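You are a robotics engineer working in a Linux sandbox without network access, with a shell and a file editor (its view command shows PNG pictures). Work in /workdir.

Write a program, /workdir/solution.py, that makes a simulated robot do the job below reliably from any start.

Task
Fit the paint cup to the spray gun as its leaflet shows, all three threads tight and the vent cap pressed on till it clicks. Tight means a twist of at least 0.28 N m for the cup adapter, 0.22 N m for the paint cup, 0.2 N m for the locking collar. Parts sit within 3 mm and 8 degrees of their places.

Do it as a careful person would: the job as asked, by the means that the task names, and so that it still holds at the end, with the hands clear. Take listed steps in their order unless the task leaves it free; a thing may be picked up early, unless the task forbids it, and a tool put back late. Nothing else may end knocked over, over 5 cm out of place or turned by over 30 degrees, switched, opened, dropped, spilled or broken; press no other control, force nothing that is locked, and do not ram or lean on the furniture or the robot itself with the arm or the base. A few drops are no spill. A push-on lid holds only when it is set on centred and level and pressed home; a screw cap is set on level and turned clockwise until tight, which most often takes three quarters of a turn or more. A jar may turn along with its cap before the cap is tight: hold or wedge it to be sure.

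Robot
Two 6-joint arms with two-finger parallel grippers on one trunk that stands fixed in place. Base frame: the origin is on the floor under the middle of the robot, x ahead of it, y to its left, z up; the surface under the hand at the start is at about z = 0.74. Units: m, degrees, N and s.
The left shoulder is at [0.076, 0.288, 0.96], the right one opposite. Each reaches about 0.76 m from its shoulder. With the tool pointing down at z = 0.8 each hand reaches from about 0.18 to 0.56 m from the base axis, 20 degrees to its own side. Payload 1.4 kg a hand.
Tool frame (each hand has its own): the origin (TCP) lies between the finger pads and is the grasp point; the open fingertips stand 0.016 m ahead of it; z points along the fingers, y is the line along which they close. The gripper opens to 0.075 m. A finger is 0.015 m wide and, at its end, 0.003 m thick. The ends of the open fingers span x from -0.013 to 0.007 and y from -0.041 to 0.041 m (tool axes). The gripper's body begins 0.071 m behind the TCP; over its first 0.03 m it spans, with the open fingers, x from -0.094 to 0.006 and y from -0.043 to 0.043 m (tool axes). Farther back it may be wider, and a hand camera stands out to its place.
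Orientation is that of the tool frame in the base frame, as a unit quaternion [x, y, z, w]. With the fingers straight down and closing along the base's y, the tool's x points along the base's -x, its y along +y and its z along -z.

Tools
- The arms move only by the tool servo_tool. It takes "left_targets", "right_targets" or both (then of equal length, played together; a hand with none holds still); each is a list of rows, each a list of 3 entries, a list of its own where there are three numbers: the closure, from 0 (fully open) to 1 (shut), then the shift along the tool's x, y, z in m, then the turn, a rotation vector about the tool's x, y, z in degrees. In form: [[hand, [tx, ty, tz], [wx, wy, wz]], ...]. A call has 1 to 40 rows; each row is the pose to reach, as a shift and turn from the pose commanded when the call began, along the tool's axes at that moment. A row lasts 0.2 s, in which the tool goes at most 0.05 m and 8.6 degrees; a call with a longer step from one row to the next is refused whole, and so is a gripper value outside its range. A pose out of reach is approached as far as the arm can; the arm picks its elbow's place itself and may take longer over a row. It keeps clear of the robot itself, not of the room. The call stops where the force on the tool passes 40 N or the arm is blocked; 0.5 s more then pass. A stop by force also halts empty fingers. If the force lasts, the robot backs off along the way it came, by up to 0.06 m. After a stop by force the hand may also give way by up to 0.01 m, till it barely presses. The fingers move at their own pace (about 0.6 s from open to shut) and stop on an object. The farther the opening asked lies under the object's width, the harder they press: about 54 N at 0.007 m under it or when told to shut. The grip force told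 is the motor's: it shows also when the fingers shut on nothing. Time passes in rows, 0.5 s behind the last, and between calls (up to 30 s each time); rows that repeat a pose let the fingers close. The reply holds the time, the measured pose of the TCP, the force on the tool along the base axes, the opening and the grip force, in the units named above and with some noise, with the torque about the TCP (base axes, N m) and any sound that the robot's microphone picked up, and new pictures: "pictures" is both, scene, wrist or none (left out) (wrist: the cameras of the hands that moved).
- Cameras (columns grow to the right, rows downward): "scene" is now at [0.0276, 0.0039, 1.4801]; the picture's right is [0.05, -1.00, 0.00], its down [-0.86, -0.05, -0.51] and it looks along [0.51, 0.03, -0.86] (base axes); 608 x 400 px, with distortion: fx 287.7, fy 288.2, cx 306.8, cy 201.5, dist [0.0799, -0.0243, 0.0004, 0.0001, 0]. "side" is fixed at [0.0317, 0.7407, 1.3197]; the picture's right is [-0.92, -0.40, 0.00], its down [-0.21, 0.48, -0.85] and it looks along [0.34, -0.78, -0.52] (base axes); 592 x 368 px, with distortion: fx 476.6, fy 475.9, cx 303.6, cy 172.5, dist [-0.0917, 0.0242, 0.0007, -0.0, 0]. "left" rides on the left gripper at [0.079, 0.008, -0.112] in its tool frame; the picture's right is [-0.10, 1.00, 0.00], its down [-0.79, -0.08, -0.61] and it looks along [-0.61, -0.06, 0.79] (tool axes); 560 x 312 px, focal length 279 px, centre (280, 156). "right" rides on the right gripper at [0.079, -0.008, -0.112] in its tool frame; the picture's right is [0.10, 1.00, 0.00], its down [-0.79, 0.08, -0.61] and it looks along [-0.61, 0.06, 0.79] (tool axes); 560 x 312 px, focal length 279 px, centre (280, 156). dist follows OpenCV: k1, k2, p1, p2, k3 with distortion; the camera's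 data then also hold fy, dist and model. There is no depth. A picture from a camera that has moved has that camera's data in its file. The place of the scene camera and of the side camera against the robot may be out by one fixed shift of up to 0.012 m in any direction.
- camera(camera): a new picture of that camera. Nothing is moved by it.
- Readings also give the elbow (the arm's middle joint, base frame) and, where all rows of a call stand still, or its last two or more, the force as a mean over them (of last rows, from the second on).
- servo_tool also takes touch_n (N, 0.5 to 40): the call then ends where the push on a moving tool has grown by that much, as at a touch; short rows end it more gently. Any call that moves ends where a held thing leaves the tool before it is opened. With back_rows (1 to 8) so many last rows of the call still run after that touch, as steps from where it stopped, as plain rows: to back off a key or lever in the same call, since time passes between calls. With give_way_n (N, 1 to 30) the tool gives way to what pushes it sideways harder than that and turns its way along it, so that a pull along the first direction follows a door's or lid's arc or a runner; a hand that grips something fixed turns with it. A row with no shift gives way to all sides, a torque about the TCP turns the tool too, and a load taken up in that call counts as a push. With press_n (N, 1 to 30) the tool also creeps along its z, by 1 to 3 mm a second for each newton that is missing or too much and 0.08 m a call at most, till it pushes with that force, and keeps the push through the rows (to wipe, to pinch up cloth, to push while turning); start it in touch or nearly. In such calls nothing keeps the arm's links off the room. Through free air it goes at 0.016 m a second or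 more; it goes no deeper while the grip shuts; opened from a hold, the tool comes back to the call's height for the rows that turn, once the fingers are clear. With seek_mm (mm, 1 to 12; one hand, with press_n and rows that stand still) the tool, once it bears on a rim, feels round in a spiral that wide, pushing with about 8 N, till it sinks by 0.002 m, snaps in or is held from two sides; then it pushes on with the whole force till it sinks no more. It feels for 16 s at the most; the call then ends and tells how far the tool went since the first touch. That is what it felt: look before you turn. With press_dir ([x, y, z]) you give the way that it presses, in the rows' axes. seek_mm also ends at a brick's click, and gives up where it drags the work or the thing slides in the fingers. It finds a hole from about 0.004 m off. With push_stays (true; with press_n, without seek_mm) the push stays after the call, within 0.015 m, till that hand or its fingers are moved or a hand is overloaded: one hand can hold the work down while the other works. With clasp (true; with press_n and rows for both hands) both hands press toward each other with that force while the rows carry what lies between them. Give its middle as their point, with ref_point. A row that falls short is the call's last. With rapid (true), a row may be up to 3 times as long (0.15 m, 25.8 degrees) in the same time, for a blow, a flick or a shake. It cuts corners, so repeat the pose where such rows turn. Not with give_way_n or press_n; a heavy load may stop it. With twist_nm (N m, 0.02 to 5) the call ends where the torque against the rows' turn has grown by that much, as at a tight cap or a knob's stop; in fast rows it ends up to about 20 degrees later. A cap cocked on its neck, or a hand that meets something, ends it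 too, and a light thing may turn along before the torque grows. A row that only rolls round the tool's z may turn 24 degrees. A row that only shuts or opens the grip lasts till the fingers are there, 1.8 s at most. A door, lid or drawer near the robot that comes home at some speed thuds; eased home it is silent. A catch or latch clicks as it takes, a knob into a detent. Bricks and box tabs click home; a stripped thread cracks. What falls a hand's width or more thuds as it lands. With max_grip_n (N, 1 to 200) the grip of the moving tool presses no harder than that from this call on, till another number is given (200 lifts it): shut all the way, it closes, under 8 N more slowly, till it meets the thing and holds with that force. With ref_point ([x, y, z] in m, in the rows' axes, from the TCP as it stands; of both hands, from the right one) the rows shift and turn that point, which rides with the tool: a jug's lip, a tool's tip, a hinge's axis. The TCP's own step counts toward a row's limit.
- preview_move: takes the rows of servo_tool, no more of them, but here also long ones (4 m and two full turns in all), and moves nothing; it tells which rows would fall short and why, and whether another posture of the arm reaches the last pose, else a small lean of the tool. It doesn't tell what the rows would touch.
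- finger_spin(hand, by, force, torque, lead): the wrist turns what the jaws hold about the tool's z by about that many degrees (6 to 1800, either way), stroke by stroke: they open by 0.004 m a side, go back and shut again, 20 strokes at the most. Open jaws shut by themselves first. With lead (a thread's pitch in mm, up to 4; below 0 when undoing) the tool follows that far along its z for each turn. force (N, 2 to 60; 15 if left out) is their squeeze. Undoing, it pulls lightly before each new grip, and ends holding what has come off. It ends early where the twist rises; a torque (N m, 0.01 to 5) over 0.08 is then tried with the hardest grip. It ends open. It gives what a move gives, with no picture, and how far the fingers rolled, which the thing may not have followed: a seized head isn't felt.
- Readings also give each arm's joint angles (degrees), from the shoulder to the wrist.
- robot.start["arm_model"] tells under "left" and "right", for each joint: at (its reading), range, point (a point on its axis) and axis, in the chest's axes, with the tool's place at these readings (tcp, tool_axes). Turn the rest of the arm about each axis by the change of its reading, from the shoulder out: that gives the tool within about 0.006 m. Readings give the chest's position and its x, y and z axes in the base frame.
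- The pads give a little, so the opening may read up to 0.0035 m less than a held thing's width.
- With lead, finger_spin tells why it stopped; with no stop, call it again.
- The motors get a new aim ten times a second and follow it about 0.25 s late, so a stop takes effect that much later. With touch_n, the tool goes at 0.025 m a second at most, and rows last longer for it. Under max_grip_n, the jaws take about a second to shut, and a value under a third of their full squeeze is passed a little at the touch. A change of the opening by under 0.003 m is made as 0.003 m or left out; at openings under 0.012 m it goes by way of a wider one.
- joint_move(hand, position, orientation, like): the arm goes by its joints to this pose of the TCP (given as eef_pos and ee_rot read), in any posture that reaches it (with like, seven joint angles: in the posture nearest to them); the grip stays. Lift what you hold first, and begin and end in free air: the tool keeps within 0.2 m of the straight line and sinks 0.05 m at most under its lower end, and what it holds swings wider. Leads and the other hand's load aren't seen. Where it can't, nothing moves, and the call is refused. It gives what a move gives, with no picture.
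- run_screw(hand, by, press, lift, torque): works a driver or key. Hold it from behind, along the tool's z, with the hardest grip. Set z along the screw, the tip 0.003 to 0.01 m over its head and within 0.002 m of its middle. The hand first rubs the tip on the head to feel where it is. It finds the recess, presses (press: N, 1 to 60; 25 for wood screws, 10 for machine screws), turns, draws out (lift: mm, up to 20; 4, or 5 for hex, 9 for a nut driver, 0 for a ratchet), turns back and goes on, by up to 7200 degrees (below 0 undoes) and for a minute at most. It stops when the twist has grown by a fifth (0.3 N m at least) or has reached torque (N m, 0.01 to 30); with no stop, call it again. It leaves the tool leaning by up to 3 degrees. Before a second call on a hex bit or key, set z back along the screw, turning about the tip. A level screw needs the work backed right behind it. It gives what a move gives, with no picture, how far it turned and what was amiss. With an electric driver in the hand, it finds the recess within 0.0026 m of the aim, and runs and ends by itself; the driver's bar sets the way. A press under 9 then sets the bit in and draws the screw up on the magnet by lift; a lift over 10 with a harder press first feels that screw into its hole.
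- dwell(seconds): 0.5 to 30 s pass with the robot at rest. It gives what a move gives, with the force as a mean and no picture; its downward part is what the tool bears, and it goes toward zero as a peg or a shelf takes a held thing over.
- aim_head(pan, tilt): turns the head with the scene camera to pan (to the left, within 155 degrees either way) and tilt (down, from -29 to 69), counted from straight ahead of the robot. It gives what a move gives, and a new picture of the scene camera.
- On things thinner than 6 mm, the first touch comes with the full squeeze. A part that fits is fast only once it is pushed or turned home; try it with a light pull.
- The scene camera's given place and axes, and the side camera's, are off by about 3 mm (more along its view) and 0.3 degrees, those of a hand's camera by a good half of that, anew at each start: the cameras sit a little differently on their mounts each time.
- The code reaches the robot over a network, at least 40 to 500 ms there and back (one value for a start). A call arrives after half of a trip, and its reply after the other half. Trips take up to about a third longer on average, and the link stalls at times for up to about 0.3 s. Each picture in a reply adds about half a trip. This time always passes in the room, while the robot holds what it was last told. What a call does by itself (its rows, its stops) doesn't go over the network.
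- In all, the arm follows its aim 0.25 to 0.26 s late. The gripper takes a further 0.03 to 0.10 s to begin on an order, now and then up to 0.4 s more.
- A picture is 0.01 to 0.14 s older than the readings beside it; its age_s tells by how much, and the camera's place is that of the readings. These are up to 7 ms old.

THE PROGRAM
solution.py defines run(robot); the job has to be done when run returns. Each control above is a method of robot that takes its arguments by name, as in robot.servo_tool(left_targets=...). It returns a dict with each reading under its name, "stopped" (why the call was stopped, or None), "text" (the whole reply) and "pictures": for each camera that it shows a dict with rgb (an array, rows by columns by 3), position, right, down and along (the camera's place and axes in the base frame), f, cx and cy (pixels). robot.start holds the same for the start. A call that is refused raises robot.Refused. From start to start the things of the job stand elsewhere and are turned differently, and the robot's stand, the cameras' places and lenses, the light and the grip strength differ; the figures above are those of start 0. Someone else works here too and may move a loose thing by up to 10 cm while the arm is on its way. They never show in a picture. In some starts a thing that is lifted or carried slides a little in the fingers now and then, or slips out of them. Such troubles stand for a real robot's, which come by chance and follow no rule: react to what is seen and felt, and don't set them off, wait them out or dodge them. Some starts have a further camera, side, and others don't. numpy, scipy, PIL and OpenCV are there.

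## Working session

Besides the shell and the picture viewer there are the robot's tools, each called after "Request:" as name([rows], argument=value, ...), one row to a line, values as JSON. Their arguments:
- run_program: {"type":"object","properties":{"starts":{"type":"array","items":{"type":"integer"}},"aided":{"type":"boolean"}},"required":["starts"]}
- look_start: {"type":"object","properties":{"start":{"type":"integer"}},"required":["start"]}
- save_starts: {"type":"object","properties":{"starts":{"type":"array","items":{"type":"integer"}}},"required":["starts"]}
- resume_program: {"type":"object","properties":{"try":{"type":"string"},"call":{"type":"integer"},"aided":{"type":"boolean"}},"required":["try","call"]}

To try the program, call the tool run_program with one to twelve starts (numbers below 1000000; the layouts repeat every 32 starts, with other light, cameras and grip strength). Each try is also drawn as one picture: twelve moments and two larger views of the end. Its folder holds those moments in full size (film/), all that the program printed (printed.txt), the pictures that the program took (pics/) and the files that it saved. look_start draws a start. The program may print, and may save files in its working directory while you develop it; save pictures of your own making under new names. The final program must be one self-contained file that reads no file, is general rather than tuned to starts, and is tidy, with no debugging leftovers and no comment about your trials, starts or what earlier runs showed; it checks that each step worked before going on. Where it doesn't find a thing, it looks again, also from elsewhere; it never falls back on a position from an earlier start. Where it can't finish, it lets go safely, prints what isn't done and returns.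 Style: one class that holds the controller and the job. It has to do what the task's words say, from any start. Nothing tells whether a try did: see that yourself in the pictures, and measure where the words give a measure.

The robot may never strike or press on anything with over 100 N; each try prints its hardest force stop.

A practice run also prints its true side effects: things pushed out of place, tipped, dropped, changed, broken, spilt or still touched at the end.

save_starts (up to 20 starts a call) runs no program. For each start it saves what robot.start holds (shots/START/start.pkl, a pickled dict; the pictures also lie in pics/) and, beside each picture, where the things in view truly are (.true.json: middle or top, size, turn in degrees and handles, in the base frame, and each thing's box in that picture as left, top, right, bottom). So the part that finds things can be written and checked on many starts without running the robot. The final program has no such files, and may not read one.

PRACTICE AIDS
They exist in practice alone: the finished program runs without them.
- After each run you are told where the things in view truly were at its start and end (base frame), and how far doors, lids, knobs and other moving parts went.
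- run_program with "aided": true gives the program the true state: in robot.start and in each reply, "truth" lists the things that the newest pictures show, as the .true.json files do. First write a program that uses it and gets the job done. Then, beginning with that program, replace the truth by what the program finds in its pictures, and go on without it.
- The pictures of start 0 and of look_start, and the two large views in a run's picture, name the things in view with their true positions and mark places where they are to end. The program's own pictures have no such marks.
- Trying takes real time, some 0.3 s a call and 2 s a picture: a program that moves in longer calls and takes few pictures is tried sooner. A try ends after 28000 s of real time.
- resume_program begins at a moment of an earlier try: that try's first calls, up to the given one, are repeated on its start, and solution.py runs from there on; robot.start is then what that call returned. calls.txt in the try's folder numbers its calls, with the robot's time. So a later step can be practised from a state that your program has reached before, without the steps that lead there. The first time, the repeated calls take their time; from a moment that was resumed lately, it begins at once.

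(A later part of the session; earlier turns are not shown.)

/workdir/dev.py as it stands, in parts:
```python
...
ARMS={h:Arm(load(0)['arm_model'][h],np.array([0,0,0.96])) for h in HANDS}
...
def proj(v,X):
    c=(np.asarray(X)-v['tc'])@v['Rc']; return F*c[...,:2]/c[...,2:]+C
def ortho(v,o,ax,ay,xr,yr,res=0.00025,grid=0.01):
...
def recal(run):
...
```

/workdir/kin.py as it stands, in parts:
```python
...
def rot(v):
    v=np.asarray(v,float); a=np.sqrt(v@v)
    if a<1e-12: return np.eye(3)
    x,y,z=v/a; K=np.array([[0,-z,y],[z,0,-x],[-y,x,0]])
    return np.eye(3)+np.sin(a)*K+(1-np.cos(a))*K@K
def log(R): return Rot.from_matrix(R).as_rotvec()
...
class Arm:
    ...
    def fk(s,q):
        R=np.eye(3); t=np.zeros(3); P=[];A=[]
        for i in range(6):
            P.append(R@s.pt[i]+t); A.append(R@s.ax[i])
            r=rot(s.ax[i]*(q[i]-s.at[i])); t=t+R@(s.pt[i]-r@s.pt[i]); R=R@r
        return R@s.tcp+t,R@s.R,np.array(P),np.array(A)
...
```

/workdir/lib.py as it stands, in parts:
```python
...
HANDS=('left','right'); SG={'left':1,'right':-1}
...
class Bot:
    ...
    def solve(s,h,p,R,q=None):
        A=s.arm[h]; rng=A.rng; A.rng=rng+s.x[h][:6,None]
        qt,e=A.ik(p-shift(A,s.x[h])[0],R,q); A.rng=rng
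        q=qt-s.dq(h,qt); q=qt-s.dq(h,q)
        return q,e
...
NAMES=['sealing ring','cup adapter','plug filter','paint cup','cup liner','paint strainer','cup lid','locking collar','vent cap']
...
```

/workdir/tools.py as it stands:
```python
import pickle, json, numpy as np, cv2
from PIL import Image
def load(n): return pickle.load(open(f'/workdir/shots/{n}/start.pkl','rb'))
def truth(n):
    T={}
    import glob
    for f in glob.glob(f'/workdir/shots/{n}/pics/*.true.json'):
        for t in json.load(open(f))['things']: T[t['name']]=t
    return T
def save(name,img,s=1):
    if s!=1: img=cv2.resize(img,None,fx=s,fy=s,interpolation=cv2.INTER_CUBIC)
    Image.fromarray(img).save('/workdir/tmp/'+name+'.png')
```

View /workdir/tmp/m.png

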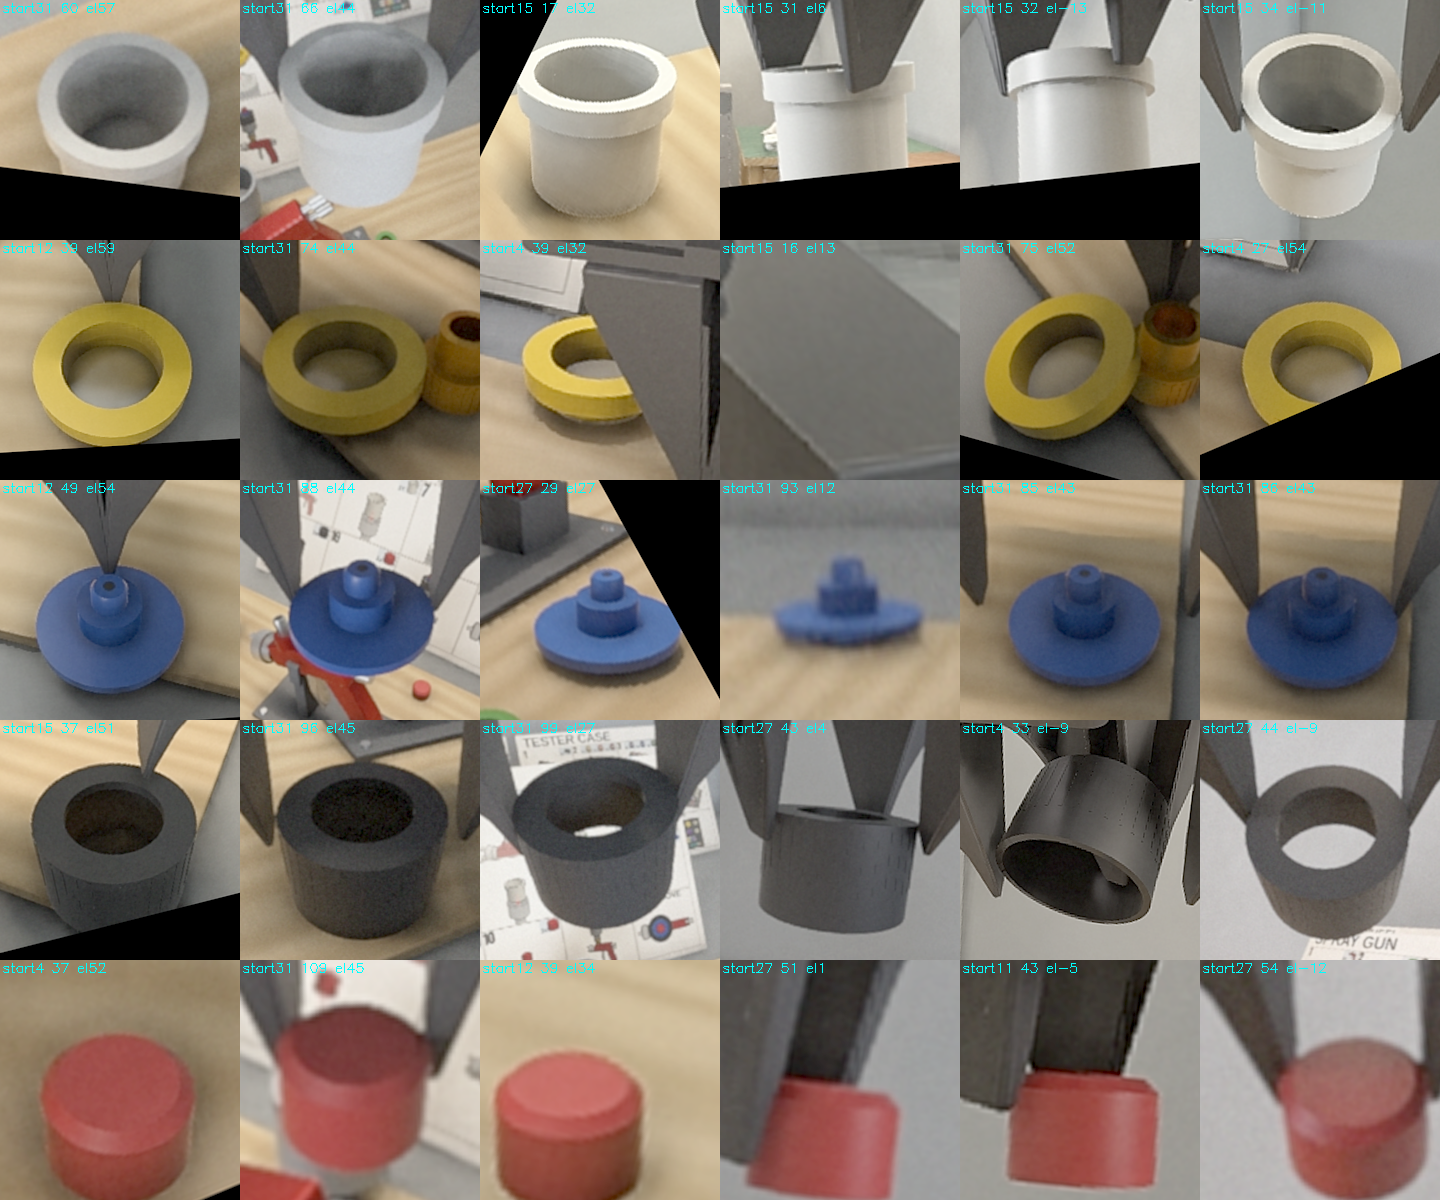

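```bash
cd /workdir; cat > vis.py <<'E'
from types import SimpleNamespace as Record
import cv2
import numpy as np
from kin import *

UP = np.array([0.0, 0.0, 1.0])
CELL = 0.00025


def unit(v):
    return v / (np.linalg.norm(v, axis=-1, keepdims=True) + 1e-12)


def across(axis):
    """Two unit vectors at right angles to the axis and to each other."""
    u = unit(np.cross([0.0, 1.0, 0.0] if abs(axis[1]) < 0.9 else [1.0, 0.0, 0.0], axis))
    return u, np.cross(axis, u)


def solid(profile):
    """A solid of revolution from its (radius, height) corners in mm, listed anticlockwise."""
    corners = np.array(profile, float) / 1000
    low, high, radius = corners[:, 1].min(), corners[:, 1].max(), corners[:, 0].max()
    steps = np.roll(corners, -1, axis=0) - corners
    r, z = np.meshgrid(np.arange(0, radius + 0.02, CELL), np.arange(low - 0.02, high + 0.02, CELL), indexing="ij")
    field, inside = np.full(r.shape, 1.0), np.zeros(r.shape, bool)
    for (r0, z0), (dr, dz) in zip(corners, steps):
        if r0 == 0 and dr == 0:
            continue
        t = np.clip(((r - r0) * dr + (z - z0) * dz) / (dr * dr + dz * dz), 0, 1)
        field = np.minimum(field, np.hypot(r - r0 - t * dr, z - z0 - t * dz))
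        if dz:
            inside ^= ((z0 > z) != (z0 + dz > z)) & (r < r0 + (z - z0) * dr / dz)
    return Record(corners=corners, steps=steps, normals=unit(steps[:, ::-1] * [1, -1]), low=low, high=high,
                  radius=radius, middle=(low + high) / 2, reach=np.hypot(radius, (high - low) / 2),
                  field=np.where(inside, -field, field).astype(np.float32), samples={})


def body(shape, origin, axis=UP):
    return Record(shape=shape, origin=np.array(origin, float), axis=np.array(axis, float))


def middle(thing):
    return thing.origin + thing.shape.middle * thing.axis


def distance(thing, points):
    """Signed distance of points from a body's surface."""
    shape, offset = thing.shape, points - thing.origin
    z = offset @ thing.axis
    i = np.sqrt(np.maximum(np.einsum("...i,...i", offset, offset) - z * z, 0)) / CELL
    j = (z - shape.low + 0.02) / CELL
    ic, jc = np.minimum(i, shape.field.shape[0] - 1), np.clip(j, 0, shape.field.shape[1] - 1)
    return shape.field[(ic + 0.5).astype(int), (jc + 0.5).astype(int)] + np.hypot(i - ic, j - jc) * CELL


def hidden(points, rays, thing, count=40):
    """Which rays, leaving the points, pass through the body."""
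    offset = middle(thing) - points
    along = np.einsum("ni,ni->n", offset, rays)
    half = np.sqrt(np.maximum(thing.shape.reach ** 2 - np.einsum("ni,ni->n", offset, offset) + along ** 2, 0))
    near = np.flatnonzero((half > 0) & (along + half > 0))
    result = np.zeros(len(points), bool)
    if len(near):
        t = np.linspace(np.maximum(along - half, 0.0005)[near], (along + half)[near], count, axis=1)
        result[near] = distance(thing, points[near, None] + t[..., None] * rays[near, None]).min(1) < -0.00022
    return result


def outline_samples(shape, spacing):
    """Rows of (corner, share of the next side, angle or nan for a side's own limb)."""
    if spacing not in shape.samples:
        rows = []
        for i, ((r, _), step) in enumerate(zip(shape.corners, shape.steps)):
            if r > 0:
                n = max(10, int(2 * np.pi * r / spacing))
                rows += [(i, 0, (k + 0.5) * 2 * np.pi / n, 0) for k in range(n)]
            if shape.normals[i, 0] > 0.1:
                n = int(np.linalg.norm(step) / spacing + 0.3)
                rows += [(i, (k + 0.5) / n, 0, side) for k in range(n) for side in (-1, 1)]
        shape.samples[spacing] = np.array(rows).T
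    return shape.samples[spacing]


def outline(thing, eye, spacing):
    """The edges of a body that an eye sees, in the body's own axes (u, v, axis)."""
    shape, frame = thing.shape, np.array([*across(thing.axis), thing.axis])
    eye = frame @ (eye - thing.origin)
    out, bearing = np.hypot(*eye[:2]) + 1e-9, np.arctan2(eye[1], eye[0])
    index, share, angle, side = outline_samples(shape, spacing)
    index = index.astype(int)
    r, z = (shape.corners[index] + share[:, None] * shape.steps[index]).T
    after, before = shape.normals[index], shape.normals[index - 1]
    limb = side != 0
    cos = (after[:, 0] * r - after[:, 1] * (eye[2] - z)) / (np.maximum(after[:, 0], 0.01) * out)
    angle = np.where(limb, side * np.arccos(np.clip(cos, -1, 1)), angle)
    facing = [n[:, 0] * (out * np.cos(angle) - r) + n[:, 1] * (eye[2] - z) > 0 for n in (before, after)]
    convex = before[:, 0] * after[:, 1] - before[:, 1] * after[:, 0] > 0
    crease = facing[0] & facing[1] & ~limb
    keep = np.where(limb, np.abs(cos) < 1, crease | (convex & (facing[0] | facing[1])))
    radial = np.c_[np.cos(angle + bearing), np.sin(angle + bearing), np.zeros(len(r))]
    points = radial * r[:, None] + z[:, None] * UP
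    keep[keep] = ~hidden(points[keep], unit(eye - points[keep]), body(shape, np.zeros(3)))
    tangent = np.where(limb[:, None], radial * -after[:, 1:] + after[:, :1] * UP, np.cross(UP, radial))
    mean = np.where(limb[:, None], after, after + before)
    normal = radial * mean[:, :1] + mean[:, 1:] * UP
    points, tangent, normal = points[keep], tangent[keep], unit(normal[keep])
    beside = points + 0.001 * normal
    rim = ~crease[keep] & ~hidden(beside, unit(beside - eye), body(shape, np.zeros(3)), 24)
    return Record(points=points @ frame, tangent=tangent @ frame, normal=normal @ frame, rim=rim,
                  crease=crease[keep], index=index[keep], share=share[keep], radial=radial[keep] @ frame)


def hand_distance(points, width):
    """Rough signed distance of points, in tool axes, from the two fingers and their rail."""
    x, y, z = points[..., 0], np.abs(points[..., 1]) - width / 2, points[..., 2]
    back = np.interp(z, [-0.053, -0.038, -0.025, -0.003, 0.016], [-0.095, -0.06, -0.04, -0.02, -0.006])
    thick = np.interp(z, [-0.05, -0.018, 0.0, 0.016], [0.024, 0.009, 0.005, 0.003])
    finger = np.maximum.reduce([-y, y - thick, z - 0.016, x - 0.007, 0.7 * (back - x), -0.085 - z])
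    rail = np.maximum.reduce([z + 0.06, -0.09 - z, x - 0.008, -0.1 - x, y + width / 2 - 0.062])
    return np.minimum(finger, rail)


def behind_hand(points, eye, hand):
    """Which points a hand (place, axes, opening) hides from the eye."""
    place, axes, width = hand
    points, eye = (points - place) @ axes, (eye - place) @ axes
    result = np.zeros(len(points), bool)
    for level in (width / 2, width / 2 + 0.003, width / 2 + 0.008, width / 2 + 0.016):
        for side in (-1, 1):
            t = (side * (level + 1e-5) - points[:, 1]) / (eye[1] - points[:, 1] + 1e-9)
            crossing = points + t[:, None] * (eye - points)
            crossing[:, 1] = side * (level + 0.0015)
            result |= (t > 0) & (t < 1) & (hand_distance(crossing, width) < 0.0012)
    for level in (-0.06, -0.085):
        t = (level - points[:, 2]) / (eye[2] - points[:, 2] + 1e-9)
        result |= (t > 0) & (t < 1) & (hand_distance(points + t[:, None] * (eye - points), width) < 0.002)
    return result


def project(view, points):
    local = (points - view.eye) @ view.axes
    flat = local[..., :2] / np.maximum(local[..., 2:], 0.01)
    if view.dist is not None:
        r2 = np.minimum((flat ** 2).sum(-1, keepdims=True), 2.0)
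        flat = flat * (1 + view.dist[0] * r2 + view.dist[1] * r2 * r2)
    return flat * view.focal + view.centre


def in_picture(view, pixels, margin=3):
    height, width = view.rgb.shape[:2]
    return ((pixels > margin) & (pixels < [width - 1 - margin, height - 1 - margin])).all(-1)


def sample(image, pixels):
    """The image's values at an array of pixel places, rows by columns by 2."""
    return cv2.remap(image, pixels.astype(np.float32), None, cv2.INTER_LINEAR, borderMode=cv2.BORDER_REPLICATE)


def seen_outline(thing, view, others=(), pixels=3.0):
    """The part of a body's outline that shows in a view, past the hands and other bodies."""
    metres = pixels * np.linalg.norm(middle(thing) - view.eye) / view.focal[0]
    edge = outline(thing, view.eye, 0.001 * 1.5 ** round(np.log(metres / 0.001) / np.log(1.5)))
    points = thing.origin + edge.points
    keep = in_picture(view, project(view, points)) & ((points - view.eye) @ view.axes[:, 2] > 0.03)
    edge.whole = len(points)
    for hand in view.hands:
        keep[keep] = ~behind_hand(points[keep], view.eye, hand)
    for other in others:
        keep[keep] = ~hidden(points[keep], unit(view.eye - points[keep]), other, 24)
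    for name, value in vars(edge).items():
        if name != "whole":
            setattr(edge, name, value[keep])
    return edge


def edge_offsets(view, pixels, normals, reach, spread):
    """Look along each normal for a step in the picture: its offset in pixels and how clear it is."""
    pitch = 0.5 if reach <= 4 else 1.0
    offsets = np.arange(-reach - 2 * pitch, reach + 2.1 * pitch, pitch)
    line = pixels[:, None] + offsets[:, None] * normals[:, None]
    sideways = (normals[:, ::-1] * [1, -1])[:, None]
    values = sum(sample(view.image, line + k * sideways) for k in (-1.0, 0.0, 1.0)) / 3
    slope = (values[:, 2:] - values[:, :-2]) / (2 * pitch)
    grey = slope.mean(2)
    strength = np.sqrt(grey ** 2 + 1.5 * ((slope - grey[..., None]) ** 2).sum(2))
    left, mid, right = strength[:, :-2], strength[:, 1:-1], strength[:, 2:]
    clear = mid / (mid + 0.03 * values[:, 2:-2].mean((1, 2))[:, None] + 1.5)
    merit = clear * ((mid >= left) & (mid > right)) * np.exp(-0.5 * (offsets[2:-2] / spread) ** 2)
    rows, best = np.arange(len(pixels)), merit.argmax(1)
    left, mid, right = left[rows, best], mid[rows, best], right[rows, best]
    fine = np.clip(0.5 * (right - left) / np.maximum(2 * mid - left - right, 1e-6), -0.5, 0.5)
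    return offsets[best + 2] + fine * pitch, clear[rows, best] * (merit[rows, best] > 0)


def measure(view, points, edge, nudge, reach):
    """Offsets to the picture's edges, their clearness, the edge normals and d(offset)/d(point)."""
    pixels = project(view, points)
    normals = unit((project(view, points + 0.0005 * edge.tangent) - pixels)[:, ::-1] * [1, -1])
    local = (points - view.eye) @ view.axes
    pull = np.c_[normals, -(normals * local[:, :2]).sum(1) / local[:, 2]] @ view.axes.T * (view.focal[0] / local[:, 2:])
    sign = np.where((pull * edge.normal).sum(1) < 0, -1.0, 1.0)[:, None]
    normals, pull = normals * sign, pull * sign
    offset, clear = edge_offsets(view, pixels + nudge, normals, reach, reach * 0.6)
    return offset, clear, normals, pull
E
cat > prof.py <<'E'
PROFILES={
'sealing ring':[(6.3,0),(11,0),(11,8),(6.3,8)],
'cup adapter':[(6.3,0),(13.3,0),(13.3,14),(9,14),(9,26),(6.3,26)],
'plug filter':[(0,0),(5,0),(6,1),(6,3.5),(6,10),(6,14),(6,20),(6,23),(5,24),(0,24)],
'paint cup':[(9.3,0),(13,0),(13,13),(26,23),(26,62),(23,62),(23,23),(9.3,20)],
'cup liner':[(0,0),(21,0),(22.5,1.5),(22.5,37),(26,37),(26,45),(20,45),(20,3),(0,3)],
'paint strainer':[(16,0),(19.7,0),(19.7,8),(26,8),(26,17),(16,17)],
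'cup lid':[(0,0),(15.7,0),(15.7,6),(26,6),(26,10),(10,10),(10,19),(5.5,19),(5.5,28),(4.5,29),(0,29)],
'locking collar':[(26.3,0),(29,0),(29,37),(17.5,37),(17.5,25),(26.3,25)],
'vent cap':[(5.8,0),(10,0),(10,12),(8.5,14),(0,14),(0,11),(5.8,11)],
'spray gun':[(0,-10),(11,-10),(11,0),(6,0),(6,18.5),(5,20),(3,20),(3,0),(0,0)],
}
E
cat > dv.py <<'E'
from dev import *
from vis import *
import prof
def mkview(v):
    hs=[]
    for h in HANDS:
        p,R=v['poses'][h]
        if h==v['h']:
            # own hand follows the corrected camera
            Rm=np.array([[-0.79,-0.10*SG[h],-0.61],[-0.08*SG[h],1,-0.06*SG[h]],[-0.61,0,0.79]])[:,[1,0,2]]; Rm=Rot.from_matrix(Rm).as_matrix()
            R=v['Rc']@Rm.T; p=v['tc']-R@[0.079,0.008*SG[h],-0.112]
        hs.append((p,R,v['w'][h]))
    return Record(rgb=v['rgb'],image=cv2.GaussianBlur(v['rgb'].astype(np.float32),(0,0),0.6),eye=v['tc'],axes=v['Rc'],focal=np.array([F,F]),centre=C,dist=None,hands=hs,hand=v['h'],T=v['T'],tag=v['tag'])
def draw(view,things,nudge=0,size=240,others=(),half=None):
    t=things[0]; c=project(view,middle(t))+nudge; half=half or t.shape.reach*1.15*view.focal[0]/((middle(t)-view.eye)@view.axes[:,2])*(1+0.25*np.linalg.norm((c-view.centre)/view.focal)); s=size/2/half
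    M=np.array([[-s,0,size/2+s*c[0]],[0,-s,size/2+s*c[1]]]) if view.dist is None else np.array([[s,0,size/2-s*c[0]],[0,s,size/2-s*c[1]]])
    im=cv2.warpAffine(view.rgb,M,(size,size),flags=cv2.INTER_CUBIC); im=(255*(im/255.)**0.7).astype(np.uint8)
    for t in things:
        e=seen_outline(t,view,[o for o in list(things)+list(others) if o is not t]); uv=(project(view,t.origin+e.points)+nudge)@M[:,:2].T+M[:,2]
        for p,r in zip(uv,e.rim): cv2.circle(im,(int(round(p[0]*8)),int(round(p[1]*8))),6,(255,0,255) if r else (0,255,255),-1,8,3)
    return im
def sheet(ims,n=6,name='m'):
    ims=list(ims)
    while len(ims)%n: ims.append(ims[0]*0)
    save(name,np.vstack([np.hstack(ims[i:i+n]) for i in range(0,len(ims),n)]))
E
cat > fd.py <<'E'
# fit profile dimensions
from dv import *
import sys
out=pickle.load(open('tmp/vw.pkl','rb')); D={}
k=(NAMES+['spray gun'])[int(sys.argv[1])]; P=np.array(prof.PROFILES[k],float); 
G={}
for run,i,d,el,tl,_,uv in out[k]:
    if d>(0.26 if k!='spray gun' else 0.3): continue
    if run not in D: D[run]=recal(run)[0]
    v=D[run][i]; t=v['T'][k]
    if t['tilt']>2: 
        if t['foot_top_z'][0]<0.8 or t['tilt']>15: continue
    key=(run,tuple(np.round(t['centre'],3)),t['tilt']>2); G.setdefault(key,[]).append(mkview(v))
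sh=solid(P); S=[]
def gn(b,views,nud,reach,dims=None,free=True):
    nd=0 if dims is None else 2*len(P); n=5+3*len(views)+nd
    H=np.zeros((n,n)); g=np.zeros(n); u,w=across(b.axis); sc=[]
    for j,v in enumerate(views):
        e=seen_outline(b,v,pixels=2)
        if len(e.points)<10: sc.append(0); continue
        X=b.origin+e.points; off,cl,nr,pull=measure(v,X+nud[j],e,0,reach)
        wt=cl**2/(1+(off/(reach*0.3))**2)**2; sc.append((cl*np.exp(-off**2)).mean())
        Jm=np.zeros((len(X),n)); Jm[:,:3]=pull; arm=np.cross(X-middle(b),pull); Jm[:,3]=arm@u; Jm[:,4]=arm@w; Jm[:,5+3*j:8+3*j]=pull
        if nd:
            r=np.arange(len(X)); o=n-nd
            for idx,s in ((e.index,1-e.share),((e.index+1)%len(P),e.share)):
                np.add.at(Jm,(r,o+2*idx),s*(pull*e.radial).sum(1)); np.add.at(Jm,(r,o+2*idx+1),s*(pull@b.axis))
        H+=(Jm.T*wt)@Jm; g+=Jm.T@(wt*off)
    m=n-nd; i=np.arange(5,m); H[i,i]+=1/0.0005**2; g[i]-=nud.ravel()/0.0005**2; H[[0,1,2],[0,1,2]]+=1e4; H[[3,4],[3,4]]+=100 if free else 1e5
    if not free: t=np.cross(b.axis,UP); g[3]+=1e5*t@u; g[4]+=1e5*t@w
    d=np.linalg.solve(H[:m,:m],g[:m])
    if nd:
        K=np.linalg.solve(H[:m,:m],H[:m,m:]); dims[0]+=H[m:,m:]-H[m:,:m]@K; dims[1]+=g[m:]-H[m:,:m]@d
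    c=middle(b)+d[:3]; b.axis=rot(d[3]*u+d[4]*w)@b.axis; b.origin=c-b.shape.middle*b.axis; nud+=d[5:].reshape(-1,3)
    return np.array(sc)
rng=np.random.default_rng(0)
for key,views in G.items():
    c=np.array(key[1]); views=views[:8]
    if k=='spray gun': c=np.array([c[0],c[1]+0.025,0.879-sh.high+sh.middle])
    best=None
    for tr in range(8):
        b=body(sh,c-sh.middle*UP+[-0.002,0,0]+(tr>0)*rng.normal(0,0.003,3)); nud=np.zeros((len(views),3)); free=c[2]>0.8 and k!='spray gun'
        for reach in (12,10,8,6,4,3,2,2): sc=gn(b,views,nud,reach,free=free)
        if best is None or sc.mean()>best[0]: best=(sc.mean(),b,nud,sc)
    if best[0]>0.3: S.append((best[1],views,best[2],free))
    if k=='spray gun': print(key[0],(best[1].origin-key[1])*1000,best[0])
P0=P.copy()
for it in range(8):
    dims=[np.zeros((2*len(P),)*2),np.zeros(2*len(P))]; sc=[]
    for b,views,nud,free in S: b.shape=sh; sc+=list(gn(b,views,nud,3 if it<4 else 2,dims,free))
    H,g=dims; n=len(P); H+=np.eye(2*n)/0.0005**2; g-=(P-P0).ravel()/1000/0.0005**2
    for i in range(n):
        j=(i+1)%n
        for c in (0,1):
            if P0[i,c]==P0[j,c]: a=np.zeros(2*n); a[2*i+c]=1; a[2*j+c]=-1; H+=1e14*np.outer(a,a)
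        if P0[i,0]==0: H[2*i,2*i]+=1e16
        if P0[i,1]==(P0[:,1].max()): H[2*i+1,2*i+1]+=1e16
    P=P+np.linalg.solve(H,g).reshape(-1,2)*1000; P[P0[:,0]==0,0]=0; sh=solid(P)
print(k,len(S),len(sc),'score %.2f'%np.mean(sc),' '.join('(%.2f,%.2f)'%tuple(p) for p in P))
ims=[]
for b,views,nud,free in sorted(S,key=lambda s:-s[3]):
    j=int(np.argmin([np.linalg.norm(v.eye-b.origin) for v in views])); ims.append(draw(views[j],[body(sh,b.origin+nud[j],b.axis)]))
ims=ims[:3]+ims[3:][-3:]
sheet(ims[:6],6,'fd%s'%sys.argv[1])
E
time (for i in 0 1 2 3 4 5 6 7 8 9; do echo $i; done | OMP_NUM_THREADS=1 xargs -P2 -I{} python3 fd.py {}); python3 -c "
from tools import *
save('m',np.vstack([np.array(Image.open(f'tmp/fd{i}.png')) for i in range(5)]));save('m2',np.vstack([np.array(Image.open(f'tmp/fd{i}.png')) for i in range(5,10)]))"
```

```text
sealing ring 11 35 score 0.66 (5.97,0.40) (10.79,0.40) (10.79,8.00) (5.97,8.00)
cup adapter 20 36 score 0.58 (6.31,0.36) (13.37,0.36) (13.37,14.18) (9.31,14.18) (9.31,26.00) (6.31,26.00)
plug filter 8 22 score 0.53 (0.00,0.30) (4.84,0.30) (6.07,1.19) (6.07,4.00) (6.07,9.99) (6.07,14.04) (6.07,20.05) (6.07,22.23) (5.02,24.00) (0.00,24.00)
paint cup 15 25 score 0.52 (9.16,0.31) (13.12,0.31) (13.12,12.45) (25.57,22.32) (25.57,62.00) (22.78,62.00) (22.78,22.61) (9.16,20.06)
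cup liner 16 28 score 0.61 (0.00,-0.07) (20.68,-0.07) (22.85,2.09) (22.85,35.88) (25.97,35.88) (25.97,45.00) (20.14,45.00) (20.14,2.73) (0.00,2.73)
cup lid 7 15 score 0.60 (0.00,0.00) (15.70,0.00) (15.70,5.88) (25.83,5.88) (25.83,9.73) (10.72,9.73) (10.72,20.54) (5.51,20.54) (5.51,27.51) (4.80,29.00) (0.00,29.00)
paint strainer 11 25 score 0.68 (16.68,-0.19) (18.58,-0.19) (18.58,8.84) (25.89,8.84) (25.89,17.00) (16.68,17.00)
locking collar 17 30 score 0.64 (26.56,0.00) (29.10,0.00) (29.10,37.00) (17.67,37.00) (17.67,24.96) (26.56,24.96)
vent cap 24 54 score 0.60 (5.89,-0.14) (9.87,-0.14) (9.87,11.73) (7.95,14.00) (0.00,14.00) (0.00,11.00) (5.89,11.00)
007_start31 [ 2.1 24.  41.5] 0.25447295132381487
008_start4 [-5.3 23.  42.4] 0.255723840540307
008_start11 [16.1 47.8 25.1] 0.11559226977642632
008_start15 [10.7 17.6 25.1] 0.2923722933951569
008_start20 [ 1.6 21.7 43.9] 0.3102178571910369
008_start27 [-5.7 22.  43. ] 0.27354809568795196
spray gun 1 4 score 0.32 (0.00,-9.91) (10.95,-9.91) (10.95,-0.07) (5.98,-0.07) (5.98,18.46) (4.91,20.00) (2.97,20.00) (2.97,0.00) (0.00,0.00)Traceback (most recent call last):
  File "/workdir/fd.py", line 61, in <module>
    for b,views,nud,free in sorted(S,key=lambda s:-s[3]):
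                            ~~~~~~^^^^^^^^^^^^^^^^^^^^^^
  File "/workdir/fd.py", line 61, in <lambda>
    for b,views,nud,free in sorted(S,key=lambda s:-s[3]):
                                                  ^^^^^
TypeError: The numpy boolean negative, the `-` operator, is not supported, use the `~` operator or the logical_not function instead.
Traceback (most recent call last):
  File "/workdir/fd.py", line 61, in <module>
    for b,views,nud,free in sorted(S,key=lambda s:-s[3]):
                            ~~~~~~^^^^^^^^^^^^^^^^^^^^^^
  File "/workdir/fd.py", line 61, in <lambda>
    for b,views,nud,free in sorted(S,key=lambda s:-s[3]):
                                                  ^^^^^
TypeError: The numpy boolean negative, the `-` operator, is not supported, use the `~` operator or the logical_not function instead.
Traceback (most recent call last):
  File "/workdir/fd.py", line 61, in <module>
    for b,views,nud,free in sorted(S,key=lambda s:-s[3]):
                            ~~~~~~^^^^^^^^^^^^^^^^^^^^^^
  File "/workdir/fd.py", line 61, in <lambda>
    for b,views,nud,free in sorted(S,key=lambda s:-s[3]):
                                                  ^^^^^
TypeError: The numpy boolean negative, the `-` operator, is not supported, use the `~` operator or the logical_not function instead.
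Traceback (most recent call last):
  File "/workdir/fd.py", line 61, in <module>
    for b,views,nud,free in sorted(S,key=lambda s:-s[3]):
                            ~~~~~~^^^^^^^^^^^^^^^^^^^^^^
  File "/workdir/fd.py", line 61, in <lambda>
    for b,views,nud,free in sorted(S,key=lambda s:-s[3]):
                                                  ^^^^^
TypeError: The numpy boolean negative, the `-` operator, is not supported, use the `~` operator or the logical_not function instead.
Traceback (most recent call last):
  File "/workdir/fd.py", line 61, in <module>
    for b,views,nud,free in sorted(S,key=lambda s:-s[3]):
                            ~~~~~~^^^^^^^^^^^^^^^^^^^^^^
  File "/workdir/fd.py", line 61, in <lambda>
    for b,views,nud,free in sorted(S,key=lambda s:-s[3]):
                                                  ^^^^^
TypeError: The numpy boolean negative, the `-` operator, is not supported, use the `~` operator or the logical_not function instead.
Traceback (most recent call last):
  File "/workdir/fd.py", line 61, in <module>
    for b,views,nud,free in sorted(S,key=lambda s:-s[3]):
                            ~~~~~~^^^^^^^^^^^^^^^^^^^^^^
  File "/workdir/fd.py", line 61, in <lambda>
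    for b,views,nud,free in sorted(S,key=lambda s:-s[3]):
                                                  ^^^^^
TypeError: The numpy boolean negative, the `-` operator, is not supported, use the `~` operator or the logical_not function instead.
Traceback (most recent call last):
  File "/workdir/fd.py", line 61, in <module>
    for b,views,nud,free in sorted(S,key=lambda s:-s[3]):
                            ~~~~~~^^^^^^^^^^^^^^^^^^^^^^
  File "/workdir/fd.py", line 61, in <lambda>
    for b,views,nud,free in sorted(S,key=lambda s:-s[3]):
                                                  ^^^^^
TypeError: The numpy boolean negative, the `-` operator, is not supported, use the `~` operator or the logical_not function instead.
Traceback (most recent call last):
  File "/workdir/fd.py", line 61, in <module>
    for b,views,nud,free in sorted(S,key=lambda s:-s[3]):
                            ~~~~~~^^^^^^^^^^^^^^^^^^^^^^
  File "/workdir/fd.py", line 61, in <lambda>
    for b,views,nud,free in sorted(S,key=lambda s:-s[3]):
                                                  ^^^^^
TypeError: The numpy boolean negative, the `-` operator, is not supported, use the `~` operator or the logical_not function instead.
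Traceback (most recent call last):
  File "/workdir/fd.py", line 61, in <module>
    for b,views,nud,free in sorted(S,key=lambda s:-s[3]):
                            ~~~~~~^^^^^^^^^^^^^^^^^^^^^^
  File "/workdir/fd.py", line 61, in <lambda>
    for b,views,nud,free in sorted(S,key=lambda s:-s[3]):
                                                  ^^^^^
TypeError: The numpy boolean negative, the `-` operator, is not supported, use the `~` operator or the logical_not function instead.

real	0m33.604s
user	1m2.243s
sys	0m1.465s
Traceback (most recent call last):
  File "<string>", line 3, in <module>
    save('m',np.vstack([np.array(Image.open(f'tmp/fd{i}.png')) for i in range(5)]));save('m2',np.vstack([np.array(Image.open(f'tmp/fd{i}.png')) for i in range(5,10)]))
                                 ~~~~~~~~~~^^^^^^^^^^^^^^^^^^
FileNotFoundError: [Errno 2] No such file or directory: 'tmp/fd0.png'
```

```bash
cd /workdir; sed -i 's/lambda s:-s\[3\]/lambda s:-int(s[3])/' fd.py; cat > m4.py <<'E'
from dv import *
V,x=recal('007_start31'); g=np.array(V[0]['T']['spray gun']['centre']); ims=[]
for i in (16,18,20,94):
    v=V[i]; c=np.array([g[0]-0.002,g[1]+0.024,0.879]); z=v['tc']-c; z[2]=0; ax=unit(np.cross(UP,z))
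    ims.append(ortho(v,c,ax,UP,(-0.025,0.025),(-0.04,0.01),0.000125,0.005)[:400,:400])
r1=np.hstack(ims); ims=[]
V,x=recal('008_start27'); g=np.array(V[0]['T']['spray gun']['centre'])
L=sorted([v for v in V if 60<proj(v,g)[0]<500 and 30<proj(v,g)[1]<230 and (g-v['tc'])@v['Rc'][:,2]>0],key=lambda v:-abs(unit(v['tc']-g)[0]))
for v in L[:2]:
    c=np.array([g[0]-0.003,g[1],0.749]); ims.append(ortho(v,c,[0,-1,0],UP,(-0.1,0.1),(-0.01,0.14),0.00025,0.01)[:600,:800])
save('m',np.vstack([r1,np.hstack(ims)]))
E
python3 m4.py
```

```text
(no output)
```

View /workdir/tmp/m.png

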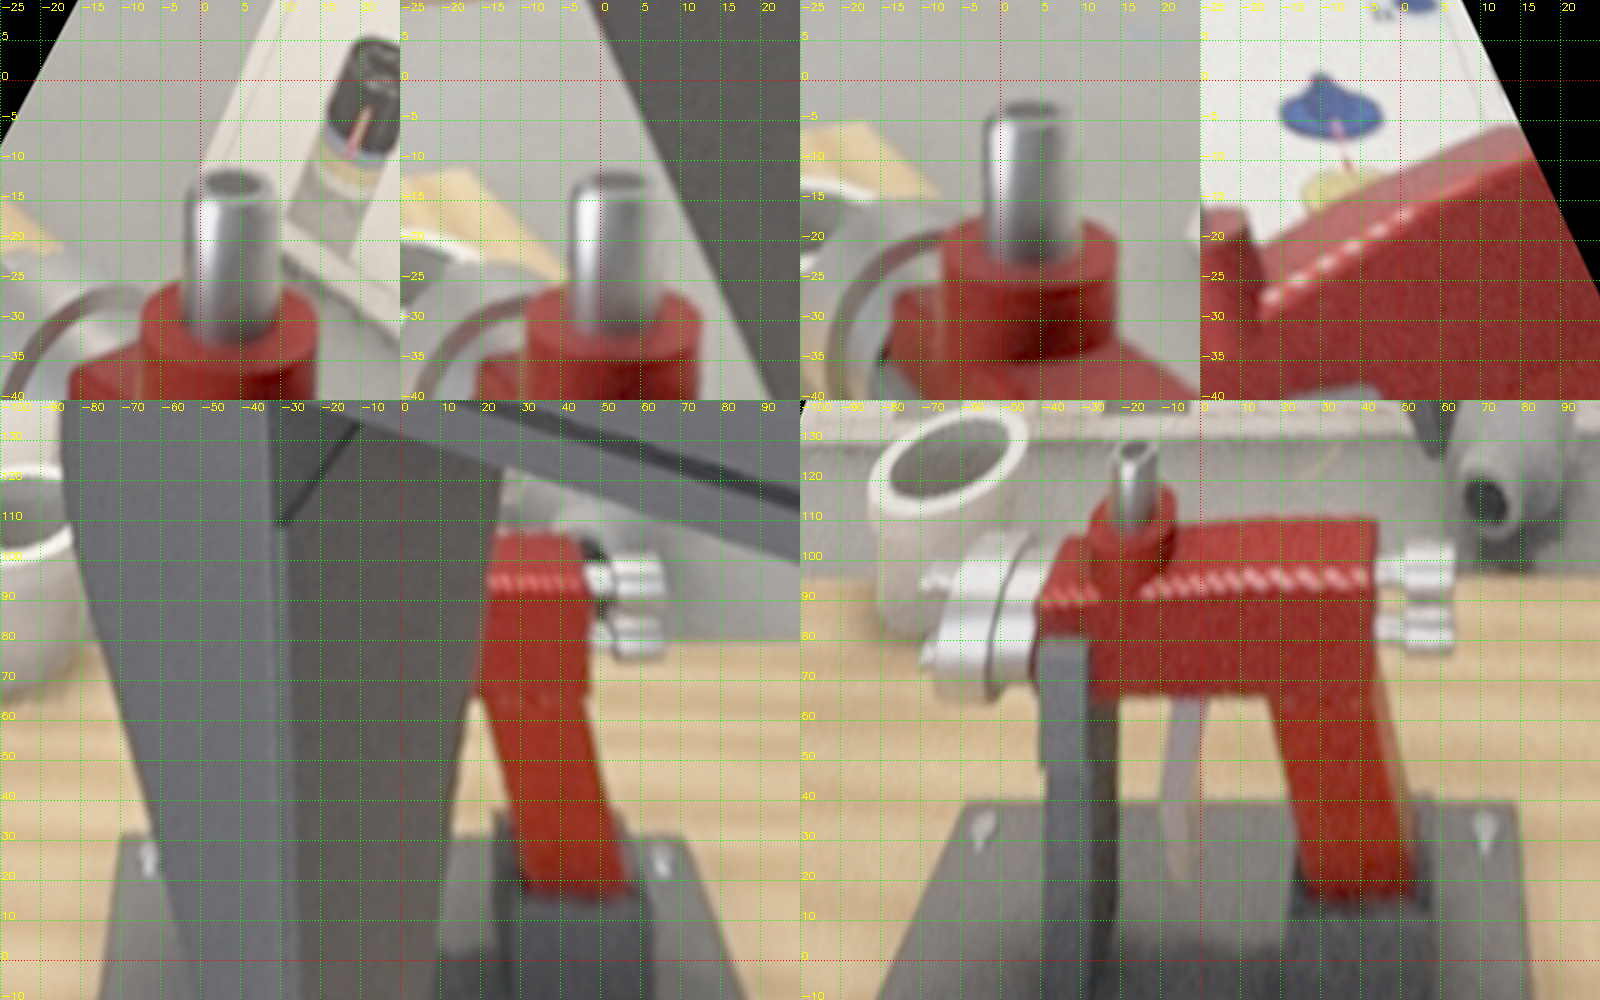

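```bash
cd /workdir; cat > m5.py <<'E'
from dv import *
for run in ['007_start31','008_start4','008_start11','008_start12','008_start15','008_start20','008_start27']:
    V,x=recal(run); last=None
    for i,v in enumerate(V):
        t=v['T']['spray gun']; s=(t['centre'],t['yaw'],t['tilt'],t['foot_top_z'])
        if s!=last: print(run,i,v['tag'],s)
        last=s
E
python3 m5.py | head -50
```

```text
007_start31 0  ([0.397, 0.036, 0.817], -90.0, 0, [0.755, 0.879])
007_start31 16 sealing ring ([0.397, 0.036, 0.817], -89.0, 1, [0.755, 0.879])
007_start31 19 sealing ring ([0.397, 0.036, 0.817], -90.0, 0, [0.755, 0.879])
007_start31 27 cup adapter ([0.386, 0.049, 0.823], -89.0, 19, [0.744, 0.903])
007_start31 28 cup adapter ([0.386, 0.049, 0.823], -92.0, 18, [0.744, 0.902])
007_start31 29 cup adapter ([0.386, 0.049, 0.823], -89.0, 19, [0.744, 0.903])
007_start31 30 cup adapter ([0.396, 0.056, 0.823], -89.0, 18, [0.744, 0.903])
007_start31 31 cup adapter ([0.402, 0.054, 0.823], -89.0, 18, [0.745, 0.902])
007_start31 32 cup adapter ([0.402, 0.054, 0.823], -91.0, 17, [0.745, 0.901])
007_start31 38 plug filter ([0.402, 0.055, 0.823], -90.0, 18, [0.744, 0.902])
007_start31 71 paint strainer ([0.402, 0.055, 0.823], -89.0, 19, [0.744, 0.903])
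007_start31 74 paint strainer ([0.407, 0.058, 0.823], -91.0, 17, [0.745, 0.901])
008_start4 0  ([0.397, 0.036, 0.817], -90.0, 0, [0.755, 0.879])
008_start11 0  ([0.497, -0.014, 0.817], -90.0, 0, [0.755, 0.879])
008_start12 0  ([0.547, 0.036, 0.817], -90.0, 0, [0.755, 0.879])
008_start15 0  ([0.497, 0.086, 0.817], -90.0, 0, [0.755, 0.879])
008_start20 0  ([0.447, -0.064, 0.817], -90.0, 0, [0.755, 0.879])
008_start27 0  ([0.447, 0.086, 0.817], -90.0, 0, [0.755, 0.879])
```

```bash
cd /workdir
python3 -c "
from dev import *
np.set_printoptions(precision=4,suppress=True)
for h in HANDS:
    m=load(0)['arm_model'][h]
    for k in m: print(h,k,np.array(m[k]).tolist())
A=ARMS['left']; p,R,P,Ax=A.fk(np.radians([0,0,90,0,90,0])); print(p,R,P,Ax,sep='\n')
m=load(5)['arm_model']['left']; print(m['at'],m['point'])
"; grep -h "short by" runs/00[78]*/printed.txt | cut -c1-330 | head -8
```

```text
left at [37.08, 2.86, 0.0, 89.26, 87.5, 90.09, 37.01]
left range [[-148.0, 173.0], [-88.0, 118.0], [0.0, 0.0], [2.0, 175.0], [-88.0, 88.0], [2.0, 178.0], [-118.0, 118.0]]
left point [[0.06, 0.3, -0.0409], [0.0759, 0.2879, 0.0], [0.0759, 0.2879, 0.0], [0.0865, 0.28, 0.2637], [0.2836, 0.131, 0.3145], [0.3155, 0.1069, 0.2408], [0.2842, 0.1306, 0.2052]]
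left axis [[0.0, 0.0, -1.0], [0.603, 0.7977, 0.0], [0.0, 0.0, 0.0], [0.603, 0.7977, 0.0], [0.603, 0.7977, 0.0], [0.7977, -0.603, 0.0065], [-0.0061, 0.0027, 1.0]]
left slides [False, False, False, False, False, False, False]
left tcp [0.241, 0.1303, 0.074]
left tool_axes [[-1.0, 0.0013, -0.0061], [0.0013, 1.0, -0.0027], [0.0061, -0.0027, -1.0]]
right at [-0.22, 27.27, 0.0, 93.22, 60.9, 89.77, -0.21]
right range [[-148.0, 173.0], [-88.0, 118.0], [0.0, 0.0], [2.0, 175.0], [-88.0, 88.0], [2.0, 178.0], [-118.0, 118.0]]
right point [[0.06, -0.3, -0.0409], [0.08, -0.3001, 0.0], [0.08, -0.3001, 0.0], [0.2009, -0.3005, 0.2347], [0.4425, -0.3014, 0.1621], [0.4802, -0.3016, 0.0871], [0.4399, -0.3013, 0.0528]]
right axis [[0.0, 0.0, 1.0], [0.0038, 1.0, 0.0], [0.0, 0.0, 0.0], [0.0038, 1.0, 0.0], [0.0038, 1.0, 0.0], [-0.9997, 0.0038, 0.0241], [-0.0241, 0.0041, -0.9997]]
right slides [False, False, False, False, False, False, False]
right tcp [0.3927, -0.3008, -0.0771]
right tool_axes [[-0.9997, 0.0001, 0.0241], [0.0002, 1.0, 0.0041], [-0.0241, 0.0041, -0.9997]]
[0.5653 0.2999 1.2399]
[[-0.0001  0.0002  1.    ]
 [-0.      1.     -0.0002]
 [-1.     -0.     -0.0001]]
[[0.06   0.3    0.9191]
 [0.08   0.2999 0.96  ]
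 [0.08   0.3    1.224 ]
 [0.3251 0.3    1.2839]
 [0.399  0.3    1.3234]
 [0.4344 0.3    1.2839]]
[[ 0.      0.     -1.    ]
 [ 0.0001  1.      0.    ]
 [ 0.0001  1.      0.    ]
 [ 0.0001  1.      0.    ]
 [ 0.0001 -0.      1.    ]
 [-1.      0.0002  0.0001]]
[21.88, 1.2, 0.0, 91.08, 87.67, 89.7, 21.84] [[0.06, 0.3, -0.0409], [0.0786, 0.2925, 0.0], [0.0786, 0.2925, 0.0], [0.0837, 0.2905, 0.2639], [0.3131, 0.1984, 0.3142], [0.3498, 0.1836, 0.2402], [0.3131, 0.1982, 0.2049]]
s3 t 175.6 p [292.3 384.2 764.2] lag [80.6  5.1 35.9] rlag [-20.5 -20.4  27.4] F [0.0, -0.9, 4.3] T [-0.18, -0.04, 0.02] w 0.0751 0.1 ["left hand out of reach, approached as far as the arm can: row 1 (row 1: the arm would meet the robot's body; short by 0.016 m and 0.0 degrees)", "left joints allow a turn about the tool's z of: 
s2 t 336.7 p [283.  -14.3 767.9] lag [21.4 15.1 -0.3] rlag [ 3.3 -4.7 -0.9] F [1.6, 1.7, -0.5] T [-0.06, 0.02, 0.0] w 0.0751 0.1 ["right hand out of reach, approached as far as the arm can: row 1 (row 1: the arm would meet the robot's body; short by 0.006 m and 1.0 degrees)", "right joints allow a turn about the tool's z of: [0.
SHORT ['right hand out of reach, approached as far as the arm can: row 4 (row 4: the arm would meet the other arm; short by 0.002 m and 3.0 degrees)']
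SHORT ['left hand out of reach, approached as far as the arm can: row 4 (row 4: the arm would meet the other arm; short by 0.002 m and 3.0 degrees)']
SHORT ['left hand out of reach, approached as far as the arm can: row 4 (row 4: the arm would meet the other arm; short by 0.006 m and 9.0 degrees)']
SHORT ['right hand out of reach, approached as far as the arm can: row 4 (row 4: the arm would meet the other arm; short by 0.004 m and 7.0 degrees)']
SHORT ['right hand out of reach, approached as far as the arm can: row 3 (row 3: the arm would meet the other arm; short by 0.004 m and 3.0 degrees)']
SHORT ['left hand out of reach, approached as far as the arm can: row 4 (row 4: the arm would meet the other arm; short by 0.003 m and 5.0 degrees)']
```

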